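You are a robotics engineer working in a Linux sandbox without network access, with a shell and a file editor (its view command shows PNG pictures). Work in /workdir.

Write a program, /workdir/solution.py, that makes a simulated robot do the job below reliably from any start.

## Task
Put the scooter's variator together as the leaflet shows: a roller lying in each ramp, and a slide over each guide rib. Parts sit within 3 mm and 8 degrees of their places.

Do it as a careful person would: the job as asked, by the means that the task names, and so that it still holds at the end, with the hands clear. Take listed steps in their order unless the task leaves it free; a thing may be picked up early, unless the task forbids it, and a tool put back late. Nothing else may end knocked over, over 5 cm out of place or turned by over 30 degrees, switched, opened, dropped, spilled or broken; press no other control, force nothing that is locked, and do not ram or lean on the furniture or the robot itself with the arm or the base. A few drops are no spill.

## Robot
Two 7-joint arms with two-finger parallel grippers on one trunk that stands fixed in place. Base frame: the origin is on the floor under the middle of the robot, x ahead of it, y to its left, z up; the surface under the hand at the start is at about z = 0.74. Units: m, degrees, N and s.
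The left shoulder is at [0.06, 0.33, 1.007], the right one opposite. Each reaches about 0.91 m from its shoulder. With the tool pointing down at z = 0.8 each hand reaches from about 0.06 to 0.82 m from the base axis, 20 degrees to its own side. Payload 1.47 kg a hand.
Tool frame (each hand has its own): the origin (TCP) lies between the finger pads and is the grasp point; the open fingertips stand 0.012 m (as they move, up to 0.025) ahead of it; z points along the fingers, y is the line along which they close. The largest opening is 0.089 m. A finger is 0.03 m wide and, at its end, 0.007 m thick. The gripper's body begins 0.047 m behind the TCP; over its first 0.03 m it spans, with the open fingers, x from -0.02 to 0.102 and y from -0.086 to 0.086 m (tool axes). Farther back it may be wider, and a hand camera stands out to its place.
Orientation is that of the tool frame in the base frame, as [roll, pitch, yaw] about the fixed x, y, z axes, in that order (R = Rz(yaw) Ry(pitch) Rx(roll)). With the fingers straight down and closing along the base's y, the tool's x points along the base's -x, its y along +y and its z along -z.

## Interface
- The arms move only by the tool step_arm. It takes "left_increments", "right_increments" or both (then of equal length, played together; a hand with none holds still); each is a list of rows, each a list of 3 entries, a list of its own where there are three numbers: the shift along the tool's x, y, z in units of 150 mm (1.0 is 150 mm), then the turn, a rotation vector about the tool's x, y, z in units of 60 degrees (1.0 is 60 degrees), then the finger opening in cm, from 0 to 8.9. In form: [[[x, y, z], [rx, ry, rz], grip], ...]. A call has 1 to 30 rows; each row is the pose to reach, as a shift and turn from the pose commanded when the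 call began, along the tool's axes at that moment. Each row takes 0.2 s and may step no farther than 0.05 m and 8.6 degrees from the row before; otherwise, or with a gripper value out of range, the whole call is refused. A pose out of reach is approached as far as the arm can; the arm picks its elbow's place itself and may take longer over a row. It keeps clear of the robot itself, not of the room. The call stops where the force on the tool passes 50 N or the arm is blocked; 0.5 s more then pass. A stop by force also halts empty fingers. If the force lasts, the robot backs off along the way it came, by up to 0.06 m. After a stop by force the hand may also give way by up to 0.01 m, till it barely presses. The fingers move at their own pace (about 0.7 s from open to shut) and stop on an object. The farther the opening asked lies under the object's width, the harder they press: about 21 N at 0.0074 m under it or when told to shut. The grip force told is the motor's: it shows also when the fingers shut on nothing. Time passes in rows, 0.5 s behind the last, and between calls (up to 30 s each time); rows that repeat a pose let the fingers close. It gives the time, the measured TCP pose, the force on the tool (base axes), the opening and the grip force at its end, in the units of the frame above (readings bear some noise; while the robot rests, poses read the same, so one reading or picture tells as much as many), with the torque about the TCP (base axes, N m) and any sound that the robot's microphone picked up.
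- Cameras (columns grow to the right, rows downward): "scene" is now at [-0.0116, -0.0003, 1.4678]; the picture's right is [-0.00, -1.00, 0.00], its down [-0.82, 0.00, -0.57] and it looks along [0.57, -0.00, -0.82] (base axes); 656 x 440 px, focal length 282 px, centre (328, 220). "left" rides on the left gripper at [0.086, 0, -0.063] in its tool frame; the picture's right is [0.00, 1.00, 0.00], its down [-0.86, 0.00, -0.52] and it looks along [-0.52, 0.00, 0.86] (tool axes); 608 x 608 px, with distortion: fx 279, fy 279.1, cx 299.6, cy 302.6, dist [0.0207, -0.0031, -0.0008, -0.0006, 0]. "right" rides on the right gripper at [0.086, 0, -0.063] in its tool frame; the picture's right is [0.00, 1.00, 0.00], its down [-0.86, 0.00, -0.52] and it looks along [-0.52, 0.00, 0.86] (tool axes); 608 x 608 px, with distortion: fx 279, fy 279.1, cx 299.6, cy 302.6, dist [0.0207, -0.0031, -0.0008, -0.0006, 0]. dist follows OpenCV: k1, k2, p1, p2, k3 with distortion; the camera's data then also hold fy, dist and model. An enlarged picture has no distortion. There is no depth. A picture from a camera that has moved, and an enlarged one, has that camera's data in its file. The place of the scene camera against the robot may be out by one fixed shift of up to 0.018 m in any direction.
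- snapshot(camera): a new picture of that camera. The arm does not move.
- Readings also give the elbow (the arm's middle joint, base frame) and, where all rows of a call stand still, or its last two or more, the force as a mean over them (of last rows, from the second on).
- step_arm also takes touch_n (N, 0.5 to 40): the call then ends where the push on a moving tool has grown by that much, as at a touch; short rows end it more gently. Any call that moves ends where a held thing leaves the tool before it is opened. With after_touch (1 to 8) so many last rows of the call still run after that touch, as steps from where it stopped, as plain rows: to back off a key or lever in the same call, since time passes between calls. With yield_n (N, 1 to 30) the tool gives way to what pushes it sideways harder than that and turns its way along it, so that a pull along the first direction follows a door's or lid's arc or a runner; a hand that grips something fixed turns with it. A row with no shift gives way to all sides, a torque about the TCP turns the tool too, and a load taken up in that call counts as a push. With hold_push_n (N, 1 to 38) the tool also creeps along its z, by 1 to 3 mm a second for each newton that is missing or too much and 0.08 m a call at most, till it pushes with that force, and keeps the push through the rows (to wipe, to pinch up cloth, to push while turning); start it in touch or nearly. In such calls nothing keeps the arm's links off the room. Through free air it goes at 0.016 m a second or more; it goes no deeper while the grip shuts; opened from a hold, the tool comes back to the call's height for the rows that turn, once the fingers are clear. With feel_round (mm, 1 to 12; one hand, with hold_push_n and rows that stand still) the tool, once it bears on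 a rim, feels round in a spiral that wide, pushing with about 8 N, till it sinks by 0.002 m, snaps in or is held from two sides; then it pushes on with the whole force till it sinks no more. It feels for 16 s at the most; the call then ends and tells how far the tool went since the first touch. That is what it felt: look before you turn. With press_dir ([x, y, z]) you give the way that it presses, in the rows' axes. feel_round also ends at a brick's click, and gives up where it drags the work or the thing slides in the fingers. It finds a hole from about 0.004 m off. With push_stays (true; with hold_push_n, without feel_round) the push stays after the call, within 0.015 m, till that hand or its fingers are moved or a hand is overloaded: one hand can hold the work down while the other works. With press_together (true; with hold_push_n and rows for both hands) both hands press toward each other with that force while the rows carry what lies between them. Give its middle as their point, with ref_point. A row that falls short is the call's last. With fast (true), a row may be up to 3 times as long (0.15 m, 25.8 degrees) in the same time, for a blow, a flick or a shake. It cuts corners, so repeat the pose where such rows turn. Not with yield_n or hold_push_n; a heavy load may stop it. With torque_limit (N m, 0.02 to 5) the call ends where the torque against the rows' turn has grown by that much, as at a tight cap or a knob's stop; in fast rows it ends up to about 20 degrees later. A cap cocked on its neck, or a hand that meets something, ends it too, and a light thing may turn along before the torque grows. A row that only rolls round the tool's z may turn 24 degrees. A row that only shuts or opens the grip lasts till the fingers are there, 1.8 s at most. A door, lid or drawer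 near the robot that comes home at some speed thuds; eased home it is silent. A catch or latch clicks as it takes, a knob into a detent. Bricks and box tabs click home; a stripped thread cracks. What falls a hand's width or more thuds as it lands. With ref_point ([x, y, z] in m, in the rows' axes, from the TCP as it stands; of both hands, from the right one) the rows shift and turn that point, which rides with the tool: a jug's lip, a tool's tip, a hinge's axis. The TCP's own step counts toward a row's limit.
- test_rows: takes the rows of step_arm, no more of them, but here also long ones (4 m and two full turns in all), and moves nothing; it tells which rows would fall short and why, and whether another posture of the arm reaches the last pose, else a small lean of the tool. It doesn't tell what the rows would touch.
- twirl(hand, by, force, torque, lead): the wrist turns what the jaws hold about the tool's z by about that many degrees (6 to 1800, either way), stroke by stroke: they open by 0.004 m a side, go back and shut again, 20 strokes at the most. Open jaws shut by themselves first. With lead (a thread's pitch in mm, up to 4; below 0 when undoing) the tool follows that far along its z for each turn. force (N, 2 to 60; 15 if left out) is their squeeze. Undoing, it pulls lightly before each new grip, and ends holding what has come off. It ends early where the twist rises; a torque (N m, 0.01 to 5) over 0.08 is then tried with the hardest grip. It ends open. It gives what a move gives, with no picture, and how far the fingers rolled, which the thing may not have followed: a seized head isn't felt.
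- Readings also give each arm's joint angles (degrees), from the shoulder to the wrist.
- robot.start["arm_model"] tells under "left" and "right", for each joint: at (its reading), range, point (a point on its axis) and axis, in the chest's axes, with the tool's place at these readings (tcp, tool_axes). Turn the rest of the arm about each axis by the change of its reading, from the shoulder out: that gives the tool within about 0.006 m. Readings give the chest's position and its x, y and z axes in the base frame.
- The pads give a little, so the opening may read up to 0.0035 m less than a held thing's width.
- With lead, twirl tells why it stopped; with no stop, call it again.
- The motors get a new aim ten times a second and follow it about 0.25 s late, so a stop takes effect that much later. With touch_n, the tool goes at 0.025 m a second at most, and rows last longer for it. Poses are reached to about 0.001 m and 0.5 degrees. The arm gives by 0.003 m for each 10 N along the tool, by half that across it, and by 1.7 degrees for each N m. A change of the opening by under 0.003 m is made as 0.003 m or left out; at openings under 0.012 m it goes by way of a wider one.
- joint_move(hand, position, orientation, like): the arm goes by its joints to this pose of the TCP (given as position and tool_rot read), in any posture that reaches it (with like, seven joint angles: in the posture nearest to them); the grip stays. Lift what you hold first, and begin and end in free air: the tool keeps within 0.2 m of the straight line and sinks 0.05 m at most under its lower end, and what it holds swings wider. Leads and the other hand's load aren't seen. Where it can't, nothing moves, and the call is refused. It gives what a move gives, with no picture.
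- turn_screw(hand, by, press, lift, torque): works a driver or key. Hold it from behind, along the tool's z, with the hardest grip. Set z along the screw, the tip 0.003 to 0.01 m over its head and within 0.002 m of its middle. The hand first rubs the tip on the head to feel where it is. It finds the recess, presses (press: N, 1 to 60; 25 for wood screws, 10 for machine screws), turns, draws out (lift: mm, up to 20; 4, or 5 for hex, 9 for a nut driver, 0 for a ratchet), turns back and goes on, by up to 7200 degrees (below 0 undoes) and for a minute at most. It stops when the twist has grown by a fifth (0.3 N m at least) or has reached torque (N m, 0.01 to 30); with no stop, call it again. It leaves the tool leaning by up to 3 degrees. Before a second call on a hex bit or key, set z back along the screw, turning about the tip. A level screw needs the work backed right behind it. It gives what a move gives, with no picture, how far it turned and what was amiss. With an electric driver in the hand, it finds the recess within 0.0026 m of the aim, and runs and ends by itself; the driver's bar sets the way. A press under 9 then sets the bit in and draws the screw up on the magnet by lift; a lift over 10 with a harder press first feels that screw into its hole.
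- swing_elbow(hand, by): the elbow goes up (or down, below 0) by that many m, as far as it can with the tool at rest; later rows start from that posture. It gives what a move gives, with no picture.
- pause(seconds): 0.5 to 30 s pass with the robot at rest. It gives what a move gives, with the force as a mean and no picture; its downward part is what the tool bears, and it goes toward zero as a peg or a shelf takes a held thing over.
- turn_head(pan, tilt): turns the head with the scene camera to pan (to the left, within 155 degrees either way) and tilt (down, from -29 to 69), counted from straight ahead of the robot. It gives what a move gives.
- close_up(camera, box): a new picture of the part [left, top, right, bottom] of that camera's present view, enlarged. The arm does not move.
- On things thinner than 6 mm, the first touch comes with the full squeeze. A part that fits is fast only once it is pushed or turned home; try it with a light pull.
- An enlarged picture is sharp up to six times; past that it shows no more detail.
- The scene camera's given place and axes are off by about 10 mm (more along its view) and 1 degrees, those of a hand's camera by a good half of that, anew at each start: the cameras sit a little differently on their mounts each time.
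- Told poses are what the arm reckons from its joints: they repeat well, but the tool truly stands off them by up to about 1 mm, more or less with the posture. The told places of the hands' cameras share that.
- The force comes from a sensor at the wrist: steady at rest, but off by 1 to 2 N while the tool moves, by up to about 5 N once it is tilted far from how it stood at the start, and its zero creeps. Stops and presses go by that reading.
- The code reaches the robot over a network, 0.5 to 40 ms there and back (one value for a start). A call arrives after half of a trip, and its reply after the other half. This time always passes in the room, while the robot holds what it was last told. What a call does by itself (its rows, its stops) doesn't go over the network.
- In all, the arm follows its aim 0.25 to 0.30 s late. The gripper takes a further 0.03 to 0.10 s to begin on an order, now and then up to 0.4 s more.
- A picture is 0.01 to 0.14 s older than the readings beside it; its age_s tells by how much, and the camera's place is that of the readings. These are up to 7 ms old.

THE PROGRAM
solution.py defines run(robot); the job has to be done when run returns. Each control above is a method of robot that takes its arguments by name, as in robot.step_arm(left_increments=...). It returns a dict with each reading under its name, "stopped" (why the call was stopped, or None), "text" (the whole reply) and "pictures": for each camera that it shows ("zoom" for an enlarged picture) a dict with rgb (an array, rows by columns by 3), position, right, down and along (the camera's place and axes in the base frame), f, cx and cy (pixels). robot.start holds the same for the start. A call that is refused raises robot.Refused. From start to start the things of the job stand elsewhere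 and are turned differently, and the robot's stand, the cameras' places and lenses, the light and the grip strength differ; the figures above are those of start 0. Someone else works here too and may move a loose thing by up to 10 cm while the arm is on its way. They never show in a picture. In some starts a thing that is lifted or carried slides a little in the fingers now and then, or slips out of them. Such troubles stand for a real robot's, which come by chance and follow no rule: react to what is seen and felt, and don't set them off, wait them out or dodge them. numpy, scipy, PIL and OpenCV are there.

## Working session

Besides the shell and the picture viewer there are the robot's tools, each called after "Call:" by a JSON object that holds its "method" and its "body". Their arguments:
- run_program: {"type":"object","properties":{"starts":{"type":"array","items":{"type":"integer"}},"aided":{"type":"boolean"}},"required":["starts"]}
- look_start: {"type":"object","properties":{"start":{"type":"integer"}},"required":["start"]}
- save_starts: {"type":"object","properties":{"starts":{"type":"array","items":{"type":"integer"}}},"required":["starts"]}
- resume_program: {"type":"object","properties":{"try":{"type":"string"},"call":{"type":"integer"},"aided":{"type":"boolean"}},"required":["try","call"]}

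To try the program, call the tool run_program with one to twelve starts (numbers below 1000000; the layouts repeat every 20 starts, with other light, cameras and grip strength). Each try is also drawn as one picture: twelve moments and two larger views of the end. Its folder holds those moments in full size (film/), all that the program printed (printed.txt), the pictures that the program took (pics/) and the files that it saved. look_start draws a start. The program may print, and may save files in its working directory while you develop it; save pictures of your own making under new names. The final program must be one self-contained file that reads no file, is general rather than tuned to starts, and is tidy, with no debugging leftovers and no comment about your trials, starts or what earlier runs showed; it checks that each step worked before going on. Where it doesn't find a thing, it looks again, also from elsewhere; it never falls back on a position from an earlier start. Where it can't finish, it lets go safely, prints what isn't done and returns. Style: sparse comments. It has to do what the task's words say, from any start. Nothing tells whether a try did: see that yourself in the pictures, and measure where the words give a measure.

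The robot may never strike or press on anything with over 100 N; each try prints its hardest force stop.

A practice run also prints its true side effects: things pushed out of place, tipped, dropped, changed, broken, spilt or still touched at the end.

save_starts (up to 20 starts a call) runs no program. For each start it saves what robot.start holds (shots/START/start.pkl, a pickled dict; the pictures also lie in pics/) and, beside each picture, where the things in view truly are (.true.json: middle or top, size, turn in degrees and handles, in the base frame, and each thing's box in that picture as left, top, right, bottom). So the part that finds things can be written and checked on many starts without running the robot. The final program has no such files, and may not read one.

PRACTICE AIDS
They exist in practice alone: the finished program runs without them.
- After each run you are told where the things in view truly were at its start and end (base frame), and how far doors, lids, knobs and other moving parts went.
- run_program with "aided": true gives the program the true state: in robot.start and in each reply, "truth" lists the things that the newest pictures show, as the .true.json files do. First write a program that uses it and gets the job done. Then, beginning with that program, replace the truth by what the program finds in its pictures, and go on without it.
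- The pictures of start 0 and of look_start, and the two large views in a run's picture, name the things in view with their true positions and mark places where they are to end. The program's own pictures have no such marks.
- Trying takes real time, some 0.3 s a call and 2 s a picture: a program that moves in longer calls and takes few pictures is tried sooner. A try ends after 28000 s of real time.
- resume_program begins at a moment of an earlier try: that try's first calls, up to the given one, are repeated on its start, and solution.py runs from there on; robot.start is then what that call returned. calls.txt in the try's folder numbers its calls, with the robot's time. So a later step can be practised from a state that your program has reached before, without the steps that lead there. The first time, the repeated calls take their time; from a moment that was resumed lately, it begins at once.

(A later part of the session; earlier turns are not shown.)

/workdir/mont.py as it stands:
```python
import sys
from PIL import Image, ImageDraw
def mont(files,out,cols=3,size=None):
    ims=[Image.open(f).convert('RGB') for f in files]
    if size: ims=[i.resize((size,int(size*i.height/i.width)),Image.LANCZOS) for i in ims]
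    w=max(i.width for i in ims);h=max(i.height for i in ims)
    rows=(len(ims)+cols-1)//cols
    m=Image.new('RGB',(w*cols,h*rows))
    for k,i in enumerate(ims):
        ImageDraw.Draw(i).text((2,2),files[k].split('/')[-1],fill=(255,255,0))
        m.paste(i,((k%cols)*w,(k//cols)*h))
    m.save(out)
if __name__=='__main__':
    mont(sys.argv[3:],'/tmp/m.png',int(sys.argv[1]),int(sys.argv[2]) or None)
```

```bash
        sharp = self.scene.mosaic(bench.centre.p + [(x, y, 0) for x in (-270, 340) for y in (-480, 480)])
        bench.loose = []
        for thing in detect(sharp, bench.wanted(), self.scene.white, bench.table, bench.known()):
            alike = sum(other.shape is thing.shape for other in bench.loose)
            if norm(thing.pose.p - bench.centre.p) < 560 and alike < len(bench.free_seats(thing.shape)) + 1:
                bench.loose.append(thing)
        bench.map_clutter(wide, self.scene.white)

    def scan(self, arm, point, radius):
        """Enter the parts that a hand's camera shows round a point."""
        bench = self.bench
        picture = arm.look(point, radius)
        for thing in detect(picture, bench.wanted(), arm.camera.white, bench.table, bench.known() + [arm.fingers()]):
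            if thing.score > 0.65:
                bench.note(thing)

    def refit_housing(self, arm, others=()):
        """Measure the housing anew from where the hand is now, as the arm's own error differs from place to place."""
        bench = self.bench
        picture = arm.look(bench.centre(45 * EZ), 62)
        housing = locate(picture, HOUSING, bench.centre.p, [turn(EZ * a) @ bench.centre.R for a in (0, -1, 1)], 5,
                         (3, 3, 3, 0.1, 0.1, 0.5), bench.known()[1:] + [arm.fingers(), *others])
        if housing.score < 0.5 or not housing.pose.near(bench.centre, 5, 2):
            raise Trouble("the housing is not seen well")
        bench.housing = housing
        return picture

    def examine(self, shape, point, reach):
        """Measure a part near a point with a hand's camera, from a second side if need be, and enter it."""
        bench, eyes = self.bench, []
        for _ in range(2):
            arm = self.go_look(point, seen_from=eyes)
            if norm((point - bench.centre.p)[:2]) < 95:
                self.refit_housing(arm)
            picture = arm.look(point, shape.radius + reach + 8)
            others = [thing for thing in bench.known() + bench.loose if norm(thing.pose.p - point) > 5]
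            thing = locate(picture, shape, point, shape.turns, reach, (10, 10, 10, 15, 15, 15), others).levelled()
            if thing.score > 0.62:
                bench.note(thing)
                return thing
            eyes.append(picture.eye.p)
            self.scan(arm, point, 150)
            if sum(other.shape is shape for other in bench.loose) >= len(bench.free_seats(shape)):
                break
        return None

    def search(self, shape):
        """Look for a missing part: from the head, then round the housing and over the bench with the hands."""
        bench = self.bench
        self.survey()
        for x, y in ((70, 0), (0, 90), (0, -90), (-150, 0), (90, 230), (90, -230), (-120, 260), (-120, -260), (220, 300)):
            if any(thing.shape is shape for thing in bench.loose):
                return
            point = bench.centre.p + (x, y, 10)
            self.scan(self.go_look(point), point, 150)

    def next_part(self, shape):
        bench = self.bench
        if not any(thing.shape is shape for thing in bench.loose):
            self.search(shape)
        hand = (self.active or self.arms[0]).chain.shoulder

        def doubt(thing):
            troubles = sum(norm(tool.p - thing.pose.p) < 40 for tool in self.failed)
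            return 2 * troubles + 20 * max(0, 0.72 - thing.score) + norm(thing.pose.p - hand) / 400

        guess = min((thing for thing in bench.loose if thing.shape is shape), key=doubt, default=None)
        if guess is None:
            raise Trouble(f"a {shape.name} is not to be found")
        bench.loose.remove(guess)
        return self.examine(shape, guess.pose.p, 0.6 * shape.radius)

    # Handling

    def pick(self, part):
        bench, shape = self.bench, part.shape
        arm, tool, opening, grip = decide(Planner(bench, self.arms, shape, part).picks(self.active, self.failed),
                                          f"take a {shape.name}")
        self.failed.append(tool)
        held = tool.inverse() @ part.pose
        arm.opening = opening
        self.travel(arm, tool.shifted(35 * approach(tool)))
        picture = arm.look(part.pose.p, shape.radius + 10)
        others = [thing for thing in bench.known() + bench.loose if thing is not part] + [arm.fingers()]
        again = locate(picture, shape, part.pose.p, [part.pose.R], 4, (0.5, 0.5, 0.3, 0.1, 0.1, 2), others)
        if again.score < 0.5 or not again.pose.near(part.pose, 4.5, 8):
            raise Trouble(f"a {shape.name} is no longer where it was")
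        tool = again.pose @ held.inverse()
        arm.move(tool.shifted(22 * approach(tool)))
        if arm.feel(tool, 5) > 1.5:
            arm.move(tool.shifted(35 * approach(tool)), stride=10)
            raise Trouble(f"the fingers met something beside a {shape.name}")
        arm.set_opening(grip.width - 8)
        if not -4 < arm.gap - grip.width < 1.5:
            arm.set_opening(opening)
            arm.move(tool.shifted(35 * approach(tool)), stride=10)
            raise Trouble(f"the fingers missed a {shape.name}")
        self.failed.pop()
        bench.loose.remove(part)
        arm.held, arm.grip = Thing(shape, held), grip
        body = again.pose(shape.edges[:, :3])
        shifts = [0 * EZ] + [size * way for size in (4, 9, 15) for way in AROUND[::2]]
        shift = max(shifts, key=lambda by: min(2, *(bench.room(body + by + z * EZ).min() for z in (8, 16))))
        arm.move(tool.shifted(shift + 3 * EZ), tool.shifted(shift + 25 * EZ), stride=6)

    def inspect(self, arm):
        """Measure how the part lies in the fingers."""
        shape = arm.held.shape
        if arm.gap < arm.grip.width - 4.5:
            raise Trouble(f"a {shape.name} slipped out of the fingers")
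        picture = arm.look(arm.pose(arm.held.pose.p), shape.radius + 10)
        guess, axes = arm.pose @ arm.held.pose, arm.pose.R
        stiff = 5 if shape is PLATE else 0.1
        turns = [turn(axes[:, 1] * a) @ guess.R for a in (0, -10, 10, -20, 20, -35, 35)]
        if shape is ROLLER and arm.grip.seats:
            turns = turns[:1]
        thing = locate(picture, shape, guess.p, turns, 10, (4, 1, 4, stiff, 15, stiff), [arm.fingers()], axes=axes)
        if thing.score < 0.5:
            raise Trouble(f"a {shape.name} is not seen well in the fingers")
        arm.held = Thing(shape, arm.pose.inverse() @ thing.pose)
        return thing

    def put(self, arm):
        """Carry the part to its seat, or to the mat where the grip does not suit, and let go of it there."""
        shape = arm.held.shape
        blocked = 0
        self.inspect(arm)
        for _ in range(12):
            planner = Planner(self.bench, self.arms, shape)
            ways = [way for way in planner.ways_down(arm.held.pose.R, arm.grip) if not way.seat or blocked < 3]
            plan = decide(planner.puts(arm, arm.grip, arm.held.pose, ways, arm.aim.p, arm.chain.solve(arm.aim)),
                          f"put a {shape.name} down")
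            if not plan.hover.near(arm.aim, 3, 3):
                self.travel(arm, plan.hover)
            else:
                arm.move(plan.hover)
                if arm.feel(plan.tool, 8 if plan.seat else 4) < 2:
                    return self.release(arm, plan)
                blocked += 1
                arm.move(plan.hover, stride=6)
            thing = self.inspect(arm)
            if plan.seat:
                self.refit_housing(arm, [thing])
        raise Trouble(f"a {shape.name} does not go down")

    def release(self, arm, plan):
        shape, point = arm.held.shape, plan.seat.p if plan.seat else arm.aim(arm.held.pose.p)
        arm.set_opening(arm.grip.width + 4)
        arm.held = None
        arm.move(arm.aim.shifted(12 * EZ), stride=4)
        arm.move(arm.aim.shifted(30 * EZ))
        self.examine(shape, point, 6)

    def recover(self):
        """After a trouble: set down what is still held, and note where a lost part should be looked for."""
        arm = self.active
        if arm and arm.held:
            raise Trouble("todo")

    def assemble(self):
        self.prepare()
        for shape in ORDER:
            for _ in range(10 + 4 * len(shape.seats)):
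                if not self.bench.free_seats(shape):
                    break
                try:
                    part = self.next_part(shape)
                    if part in self.bench.loose:
                        self.pick(part)
                        self.put(self.active)
                except Trouble as trouble:
                    print(f"Trying again, as {trouble}.")
                    self.recover()
            if self.bench.free_seats(shape):
                raise Trouble(f"a {shape.name} could not be put in")


def run(robot):
    fitter = Fitter(robot)
    try:
        fitter.assemble()
        fitter.park()
    except Trouble as trouble:
        print(f"Not done: {trouble}.")
E
sed -i 's/^    ramps = (30, 90, 150, 210, 270, 330)$/&\n    turns = spun([0 * EZ], 4, 120)/' b_shapes.py
cat > x_debug.py <<'E'


# ---- development hooks ----
import pickle, time, traceback, os
np.set_printoptions(suppress=True, precision=1, linewidth=200)
_T0 = time.process_time(); _F = None; _N = [0, 0]; _LOG = None
def log(*a):
    global _LOG
    _LOG = _LOG or open('log.txt', 'w', buffering=1)
    print(f'[{_N[0]} c{time.process_time()-_T0:.0f}]', *a, file=_LOG)
def ps(P):
    u = P.R[2]; return f'{P.p} yaw{heading(P.R[:,1])-90:.0f} tilt{np.degrees(np.arctan2(u[0],-u[2])):.0f} roll{np.degrees(np.arcsin(u[1])):.0f}'
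def nm(s): return type(s).__name__
def ts(t): return 'None' if t is None else f'{nm(t.shape)} {t.pose.p} up{t.pose.R[2].round(2).tolist()} yaw{heading(t.pose.R[:,0]):.0f} s{t.score:.2f}'
class _Spy:
    def __init__(s, r): s.r = r; s.start = r.start; s.Refused = r.Refused
    def __getattr__(s, k):
        def f(**a):
            _N[0] += 1; o = getattr(s.r, k)(**a); s.last = o
            if o.get('stopped'): log('  STOP', o['stopped'][:150])
            for key in o:
                if 'sound' in key or 'heard' in key: log('  SOUND', o[key])
            return o
        return f
_locate = locate
def locate(picture, shape, point, turns, reach, spread, others=(), tries=12, axes=np.eye(3)):
    t = _locate(picture, shape, point, turns, reach, spread, others, tries, axes)
    who = traceback.extract_stack()[-2].name
    if who in ('refit_housing', 'examine', 'pick', 'inspect', 'check', 'search_housing'):
        im = np.clip(picture.rgb[..., ::-1], 0, 255).astype('u1').copy()
        for u, v in np.clip(picture.project(t.edges_from(picture.eye.p, others)[:, :3]), -99, 999): cv2.circle(im, (int(u*16), int(v*16)), 22, (255, 0, 255), -1, cv2.LINE_AA, 4)
        cv2.putText(im, f'{_N[0]} {who} {t.score:.2f}', (5, 30), 0, 1, (0, 255, 255), 2)
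        cv2.imwrite(f'f{_N[0]:03d}_{who}_{nm(shape)}.jpg', im)
        log('   fit', who, ts(t), 'd', t.pose.p - point, turn_of(t.pose.R @ turns[0].T) if len(turns) < 9 else '')
    return t
def _wrap(cls, name, fmt):
    g = getattr(cls, name)
    def f(s, *a, **k):
        o = g(s, *a, **k); m = fmt(s, o, *a)
        if m: log(name, m)
        return o
    setattr(cls, name, f)
_decide = decide
def decide(options, what):
    t = time.process_time(); search = best_of(options); c = 0
    try:
        while c < NEVER: c += next(search)
    except StopIteration as end:
        o = end.value
        d = (f'{o.arm.name} {ps(o.tool)} w{o.grip.width} open{o.opening} clr{_F.bench.clearance(hand_balls(o.opening), o.tool):.1f}' if isinstance(o, Pick) else
             f'{ps(o.tool)} seat{o.seat is not None} clr{_F.bench.clearance(hand_balls(_F.active.grip.width+4), o.tool):.1f}' if isinstance(o, Put) else
             f'{o[0].name} {ps(o[1])}' if what == 'look there' else f'{len(o)} z{o[0].p[2]:.0f}')
        if what != 'get there' or c > 3: log('  plan', what, f'cost{c:.1f} {time.process_time()-t:.1f}s', d)
        return o
    log('  NO PLAN', what, f'{time.process_time()-t:.1f}s')
    raise Trouble(f"found no way to {what}")
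def _rel(s, o, t):
    P = s.housing.pose.inverse() @ t.pose
    if norm(P.p[:2]) < 60: return f'{nm(t.shape)} r{norm(P.p[:2]):.2f} a{heading(P.p):.1f} z{P.p[2]:.2f} zaxis{heading(P.R[:,2]):.1f}/{angle_between(P.R[:,2],EZ):.1f} yaw{heading(P.R[:,0]):.1f} ' + ('LOOSE' if t in s.loose else 'SEATED')
_wrap(Bench, 'note', _rel)
_wrap(Arm, 'feel', lambda s, o, P, f: f'left{o:.1f} err{s.pose.p-P.p} F{s.robot.last[s.name+"_wrist_force"]} q{s.joints.round()}')
_wrap(Arm, 'set_opening', lambda s, o, a: f'{a} gap{s.gap:.1f} F{s.robot.last[s.name+"_wrist_force"]} sq{s.robot.last[s.name+"_finger_force"]}')
_wrap(Arm, 'calibrate', lambda s, o: f'{o} {s.camera.correction.p} {turn_of(s.camera.correction.R)}')
_wrap(Fitter, 'measure_housing', lambda s, o, a: f'{o.p} {heading(o.R[:,0]):.1f} white{a.camera.white} {s.scene.white}')
_wrap(Fitter, 'survey', lambda s, o: '\n   '.join([''] + [ts(t) for t in s.bench.fixtures + s.bench.loose]))
_wrap(Fitter, 'scan', lambda s, o, *a: '; '.join(f'{nm(t.shape)} {t.pose.p.round()} {t.score:.2f}' for t in s.bench.loose))
_wrap(Fitter, 'inspect', lambda s, o, a: f'held {a.held.pose.p}')
_init = Fitter.__init__
def _init2(s, r):
    global _F
    _F = s; _init(s, r)
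Fitter.__init__ = _init2
_tinit = Trouble.__init__
Trouble.__init__ = lambda s, m: (_tinit(s, m), log('TROUBLE', m))[0]
_run = run
def run(robot):
    try: _run(_Spy(robot))
    except Exception: log(traceback.format_exc()); print(traceback.format_exc()[-600:])
    print('calls', _N[0], 'cpu', round(time.process_time()-_T0), 'seated', _F.bench and len(_F.bench.seated))
E
cat > mk.sh <<'E'
#!/bin/bash
cd /workdir/dev; cat a_base.py b_shapes.py c_vision.py d_arm.py e_plan.py f_task.py "$@" > /workdir/solution.py; python3 -c "exec(open('/workdir/solution.py').read())" && wc -l /workdir/solution.py
E
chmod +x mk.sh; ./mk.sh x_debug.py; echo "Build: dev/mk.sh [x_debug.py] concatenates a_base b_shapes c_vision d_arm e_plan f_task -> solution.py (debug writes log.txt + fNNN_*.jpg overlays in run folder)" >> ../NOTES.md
```

```text
1482 /workdir/solution.py
```

```bash
cd /workdir/dev && wc -l a_base.py b_shapes.py c_vision.py d_arm.py e_plan.py f_task.py x_debug.py
```

```text
   94 a_base.py
  326 b_shapes.py
  192 c_vision.py
  224 d_arm.py
  250 e_plan.py
  317 f_task.py
   79 x_debug.py
 1482 total
```

Call:
{"method": "run_program", "body": {"starts": [1]}}

```text
start 1: the program ran to its end; ended at 334 s after 147 calls; force stops 0; side effects: va roller is still touched; picture: runs/008_start1/film.png
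truly, at the start (base frame, m): green roller middle [0.39, -0.037, 0.749], turned 157.0 degrees; green roller middle [0.411, 0.327, 0.749], turned 2.0 degrees; green roller middle [0.614, 0.205, 0.749], turned 19.0 degrees; green roller middle [0.342, 0.121, 0.758], turned 54.0 degrees; green roller middle [0.318, -0.042, 0.749], turned 100.0 degrees; green roller middle [0.297, 0.209, 0.749], turned 153.0 degrees; steel sleeve middle [0.351, 0.006, 0.759], turned -140.0 degrees; ramp plate middle [0.539, -0.265, 0.764], turned 163.0 degrees; white slide middle [0.275, -0.228, 0.748], turned -15.0 degrees; white slide middle [0.341, 0.057, 0.748], turned -52.0 degrees; white slide middle [0.479, -0.142, 0.748], turned 166.0 degrees; slide board middle [0.447, -0.272, 0.748], turned -79.0 degrees; roller board middle [0.437, 0.165, 0.746], turned -90.0 degrees; orange plug middle [0.479, -0.418, 0.746], turned -90.0 degrees; orange lead middle [0.369, -0.442, 0.742]; orange plug middle [0.479, -0.466, 0.746], turned -90.0 degrees
truly, at the end (base frame, m): green roller middle [0.39, -0.037, 0.749], turned 157.0 degrees; green roller middle [0.513, -0.035, 0.779], turned 180.0 degrees; green roller middle [0.614, 0.205, 0.749], turned 19.0 degrees; green roller middle [0.474, -0.057, 0.779], turned 58.0 degrees; green roller middle [0.518, -0.085, 0.813], turned -60.0 degrees; green roller middle [0.474, -0.012, 0.779], turned 118.0 degrees; steel sleeve middle [0.487, -0.035, 0.769], turned -132.0 degrees; ramp plate middle [0.539, -0.265, 0.764], turned 163.0 degrees; white slide middle [0.275, -0.228, 0.748], turned -15.0 degrees; white slide middle [0.341, 0.057, 0.748], turned -52.0 degrees; white slide middle [0.479, -0.142, 0.748], turned 166.0 degrees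; leaflet middle [0.708, -0.076, 0.873], turned -90.0 degrees; slide board middle [0.447, -0.272, 0.748], turned -79.0 degrees; roller board middle [0.437, 0.165, 0.746], turned -90.0 degrees; yellow lead middle [0.369, -0.558, 0.742]; orange lead middle [0.369, -0.442, 0.742]
Trying again, as a roller is not seen well in the fingers.
Not done: todo.
calls 147 cpu 89 seated 2
```

```bash
cd /workdir/runs/008_start1 && cut -c1-170 log.txt | head -90; tail -12 log.txt | cut -c1-170; python3 ../../mont.py 8 190 $(ls f*.jpg | head -24) $(ls f*.jpg | tail -8)
```

```text
[10 c7] set_opening 18 gap17.6 F[0.1, 0.1, -0.4] sq0.1
[13 c7] set_opening 70 gap69.6 F[0.1, 0.0, -0.4] sq0.0
[15 c8] calibrate True [ 1.6  3.4 -1.8] [-0.4 -0.5 -0.2]
[15 c8]   plan look there cost7.0 0.1s left [482.7 -31.9 896.9] yaw20 tilt0 roll0
[17 c12] measure_housing [487.5 -35.1 738.2] 30.1 white[179.9 170.  148.6] [214.9 211.9 191.6]
[17 c12]   plan get there cost4.7 0.8s 3 z897
[24 c13] set_opening 18 gap17.6 F[0.0, 0.1, 0.2] sq0.1
[27 c13] set_opening 70 gap69.6 F[0.1, 0.0, 0.0] sq0.0
[29 c13] calibrate True [1.  0.6 9.2] [ 0.1 -0.4 -0.5]
[29 c13]   plan look there cost6.7 0.1s right [523.3 -58.2 892.4] yaw-60 tilt30 roll0
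[31 c16] measure_housing [487.4 -35.5 739.6] 30.0 white[192.5 170.  141.7] [214.9 211.9 191.6]
[31 c20]   plan get there cost4.7 0.6s 3 z892
[39 c39] survey 
   Leaflet [613.5 -76.2 741. ] up[0.88, -0.0, 0.47] yaw-0 s0.85
   Base [487.4 -35.3 738.9] up[0.0, -0.0, 1.0] yaw90 s0.00
   Board [ 446.1 -270.3  738.9] up[0.0, 0.0, 1.0] yaw-79 s0.81
   Board [436.8 164.7 738.9] up[0.0, -0.0, 1.0] yaw90 s0.76
   Slide [ 480.1 -141.8  747.4] up[-0.0, -0.0, 1.0] yaw167 s0.88
   Plate [ 541.2 -265.8  758.3] up[0.0, 0.0, 1.0] yaw42 s0.87
   Sleeve [351.3   5.  757.9] up[-0.0, 0.0, 1.0] yaw-157 s0.86
   Roller [615.4 204.5 747.9] up[0.0, 1.0, -0.0] yaw19 s0.85
   Slide [ 274.9 -227.3  747.4] up[0.0, 0.0, 1.0] yaw-15 s0.85
   Slide [341.1  56.7 747.4] up[-0.0, -0.0, 1.0] yaw-51 s0.83
   Roller [342.4 120.2 756.2] up[0.0, 1.0, 0.0] yaw54 s0.83
   Roller [296.7 208.1 747.9] up[0.0, 1.0, 0.0] yaw154 s0.82
   Roller [411.4 325.8 747.9] up[0.0, 1.0, 0.0] yaw3 s0.81
   Roller [318.5 -42.  747.9] up[0.0, 1.0, 0.0] yaw100 s0.81
   Roller [390.6 -37.2 747.9] up[0.0, 1.0, -0.0] yaw158 s0.78
   Sleeve [ 475.5 -159.1  756.4] up[0.0, 0.94, 0.34] yaw0 s0.54
[39 c39]   plan look there cost6.2 0.0s left [329.    5.  874.8] yaw0 tilt0 roll0
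[44 c40]    fit examine Sleeve [351.6   5.4 758. ] up[0.0, -0.0, 1.0] yaw0 s0.93 d [0.2 0.4 0.1] 
[44 c51]   plan take a sleeve cost3.2 11.0s left [351.6   5.4 792. ] yaw5 tilt0 roll-0 w24 open36 clr6.0
[46 c51]    fit pick Sleeve [351.3   5.6 758. ] up[-0.0, -0.0, 1.0] yaw-175 s0.94 d [-0.2  0.2 -0. ] [ 0. -0.  0.]
[48 c51] feel left0.0 err[0.3 0.2 0.2] F[0.1, -0.3, -0.2] q[  50.   11.   -2.  136.    1.   33. -127.]
[49 c51] set_opening 16 gap24.0 F[0.0, -0.2, -0.2] sq27.4
[51 c51]    fit inspect Sleeve [350.8   5.7 783. ] up[-0.0, 0.0, 1.0] yaw-175 s0.91 d [-0.3 -0.1  0.2] [ 0.  -0.2  0. ]
[51 c51] inspect held [ 0.3 -0.  33.7]
[51 c51]   plan put a sleeve down cost3.2 0.0s [487.9 -35.2 807.8] yaw15 tilt0 roll0 seatTrue clr3.0
[53 c52]    fit inspect Sleeve [487.  -35.9 834. ] up[-0.0, 0.0, 1.0] yaw-165 s0.90 d [-0.1 -0.   0. ] [-0.   0.1  0. ]
[53 c52] inspect held [ 0.4 -0.  33.7]
[54 c52]    fit refit_housing Housing [487.5 -35.  738.6] up[0.0, -0.0, 1.0] yaw30 s0.88 d [ 0.1  0.3 -0.3] [ 0.  -0.1  0.1]
[54 c52]   plan put a sleeve down cost1.8 0.0s [487.9 -34.9 807.4] yaw15 tilt0 roll0 seatTrue clr3.0
[56 c52] feel left0.0 err[-0.1  0.2 -0. ] F[-1.2, 0.1, -1.7] q[  45.   29.   -6.  106.    4.   46. -127.]
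[57 c52] set_opening 28 gap28.0 F[0.2, 0.0, -0.6] sq0.1
[59 c52]   plan look there cost7.0 0.2s left [517.4  -9.9 879. ] yaw40 tilt30 roll0
[61 c53]    fit refit_housing Housing [486.9 -35.4 738.9] up[0.0, 0.0, 1.0] yaw30 s0.89 d [-0.5 -0.  -0. ] [ 0.1 -0.1  0. ]
[62 c54]    fit examine Sleeve [487.4 -35.1 768.3] up[-0.0, 0.03, 1.0] yaw-45 s0.90 d [-0.1 -0.   1.7] 
[62 c54] note Sleeve r0.58 a5.0 z29.35 zaxis16.5/0.1 yaw-70.1 SEATED
[62 c54]   plan look there cost3.9 0.0s left [275.7 200.5 864.8] yaw20 tilt0 roll0
[64 c54]    fit examine Roller [297.  209.3 747.6] up[-0.0, 1.0, 0.01] yaw153 s0.93 d [ 0.3  1.2 -0.4] 
[64 c58]   plan take a roller cost6.3 3.8s left [297.  209.3 771.9] yaw-207 tilt-0 roll-0 w14 open26 clr6.0
[66 c58]    fit pick Roller [297.4 208.5 747.6] up[-0.0, 1.0, 0.0] yaw153 s0.96 d [ 0.4 -0.8  0. ] [ 0.  -0.  -0.1]
[68 c58] feel left0.0 err[ 0.   0.3 -0.1] F[0.1, -0.3, -0.5] q[  3. -14.  29. 170.  17.  24. -12.]
[69 c58] set_opening 6 gap14.1 F[0.2, -0.3, -0.1] sq22.3
[71 c58]    fit inspect Roller [297.6 208.8 773.2] up[-0.0, 1.0, -0.0] yaw153 s0.84 d [-1.   0.5  0.3] [0. 0. 0.]
[71 c58] inspect held [-1.1 -0.  24. ]
[71 c58]   plan put a roller down cost5.7 0.0s [474.4 -13.9 813. ] yaw-240 tilt-0 roll-0 seatTrue clr2.2
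[73 c59]    fit inspect Roller [473.7 -13.3 796.8] up[-0.0, 1.0, 0.0] yaw120 s0.80 d [ 0.1 -0.1  0.1] [-0. -0.  0.]
[73 c59] inspect held [-1.  -0.  23.9]
[74 c59]    fit refit_housing Housing [487.6 -35.5 738.4] up[0.0, 0.0, 1.0] yaw30 s0.86 d [ 0.1 -0.2 -0.5] [0.1 0.  0.1]
[74 c59]   plan put a roller down cost2.9 0.0s [475.  -13.9 812.5] yaw-240 tilt-0 roll-0 seatTrue clr2.1
[76 c59] feel left0.0 err[-0.1  0.5  0.2] F[0.2, -0.3, -0.6] q[ 11.  28.  31. 111. -20.  46.  -7.]
[77 c59] set_opening 18 gap17.9 F[0.2, -0.4, -0.4] sq0.0
[79 c59]   plan look there cost6.2 0.0s left [468.1  -7.9 896.1] yaw-220 tilt15 roll0
[81 c60]    fit refit_housing Housing [487.6 -35.5 738.5] up[-0.0, 0.0, 1.0] yaw30 s0.89 d [ 0.1 -0.1 -0.4] [0.1 0.1 0.1]
[82 c60]    fit examine Roller [476.7 -14.9 786.3] up[-0.0, 1.0, -0.05] yaw120 s0.81 d [ 1.9 -1.4  8.9] 
[82 c60] note Roller r23.33 a87.8 z47.74 zaxis-0.2/90.0 yaw89.8 LOOSE
[82 c60]   plan look there cost4.5 0.0s left [359.5 105.9 873.1] yaw-220 tilt0 roll0
[84 c61]    fit examine Roller [342.2 120.8 756. ] up[-0.0, 1.0, -0.01] yaw54 s0.93 d [-0.3  0.6 -0.2] 
[84 c65]   plan take a roller cost5.5 4.0s left [342.2 120.8 780.4] yaw54 tilt-0 roll0 w14 open26 clr4.6
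[86 c65]    fit pick Roller [342.5 121.  756.3] up[0.0, 1.0, -0.0] yaw54 s0.96 d [0.3 0.2 0.2] [ 0.   0.  -0.1]
[88 c65] feel left0.0 err[-0.3  0.6 -0. ] F[0.2, -0.1, -0.2] q[ 14.   0.  23. 153.  -0.  27. -90.]
[89 c65] set_opening 6 gap14.1 F[0.2, 0.0, -0.4] sq21.8
[91 c65]    fit inspect Roller [341.6 120.8 781.5] up[-0.0, 1.0, -0.0] yaw54 s0.81 d [-0.2 -0.3  0.5] [-0. -0.  0.]
[91 c65] inspect held [ 0.4 -0.  23.9]
[91 c65]   plan put a roller down cost5.3 0.0s [474.8 -57.8 812.6] yaw60 tilt-0 roll0 seatTrue clr1.9
[93 c66]    fit inspect Roller [474.2 -58.6 797.1] up[-0.0, 1.0, -0.0] yaw60 s0.74 d [-0.1 -0.2  0.2] [-0.  0.  0.]
[93 c66] inspect held [ 0.6 -0.  23.7]
[94 c66]    fit refit_housing Housing [487.3 -35.3 738.6] up[0.0, 0.0, 1.0] yaw30 s0.76 d [-0.2  0.  -0.3] [ 0. -0.  0.]
[94 c66]   plan put a roller down cost3.0 0.0s [474.5 -57.4 812.6] yaw60 tilt-0 roll0 seatTrue clr1.9
[96 c66] feel left0.0 err[ 0.1  0.4 -0. ] F[0.3, -0.1, -0.4] q[ 24.  31.  22. 104. -15.  48. -67.]
[97 c66] set_opening 18 gap17.9 F[0.1, 0.0, -0.2] sq0.2
[99 c66]   plan look there cost6.3 0.0s left [463.4 -76.8 894.5] yaw60 tilt0 roll0
[101 c67]    fit refit_housing Housing [487.2 -35.1 738.7] up[0.0, -0.0, 1.0] yaw30 s0.85 d [-0.2  0.2 -0.2] [ 0.  -0.1  0.1]
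[102 c67]    fit examine Roller [474.1 -58.2 779.5] up[0.0, 1.0, 0.0] yaw58 s0.97 d [-0.4 -0.8  1.9] 
[102 c67] note Roller r26.49 a-149.6 z40.75 zaxis-62.5/90.0 yaw27.5 SEATED
[102 c67]   plan look there cost4.6 0.0s left [415.3 303.9 864.8] yaw-260 tilt0 roll0
[104 c68]    fit examine Roller [411.6 327.  747.4] up[0.0, 1.0, -0.01] yaw2 s0.95 d [ 0.1  1.1 -0.5] 
[104 c70]   plan take a roller cost7.2 2.2s left [411.6 327.  771.8] yaw-178 tilt0 roll0 w14 open26 clr6.0
[106 c70]    fit pick Roller [412.3 326.4 747.5] up[-0.0, 1.0, -0.0] yaw2 s0.98 d [ 0.7 -0.6  0. ] [0.  0.  0.1]
[139 c87]   plan put a roller down cost1.6 0.0s [479.5 -20.3 812.4] yaw-60 tilt-0 roll-0 seatTrue clr1.6
[141 c87]    fit inspect Roller [469.4  -2.3 793.3] up[-0.0, 1.0, 0.0] yaw-60 s0.77 d [-4.   7.6 -2.7] [ 0.  0. -0.]
[141 c87] inspect held [19.6  0.3 34. ]
[142 c88]    fit refit_housing Housing [487.6 -34.6 738.4] up[-0.0, -0.0, 1.0] yaw30 s0.81 d [ 0.2  0.7 -0.5] [-0.  -0.   0.1]
[142 c88]   plan put a roller down cost2.1 0.1s [477.9 -18.4 815.3] yaw-60 tilt-15 roll-0 seatTrue clr1.2
[144 c88]    fit inspect Roller [465.1   4.7 797.3] up[0.26, 0.97, -0.0] yaw-60 s0.70 d [-8.5 12.1 -1.5] [-0. -0. -0.]
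[144 c88] inspect held [34.2 -1.  31.6]
[145 c89]    fit refit_housing Housing [487.8 -35.2 738.5] up[-0.0, -0.0, 1.0] yaw30 s0.75 d [ 0.4  0.1 -0.4] [-0.1 -0.   0. ]
[145 c89]   plan put a roller down cost1.4 0.0s [514.1 -78.6 817. ] yaw-60 tilt-15 roll-0 seatTrue clr4.9
[147 c89]    fit inspect Roller [500.8 -56.7 792.7] up[0.26, 0.96, -0.0] yaw-60 s0.49 d [-0.5  1.2 -3.5] [-0.  0.  0.]
[147 c89] TROUBLE a roller is not seen well in the fingers
[147 c89] TROUBLE todo
```

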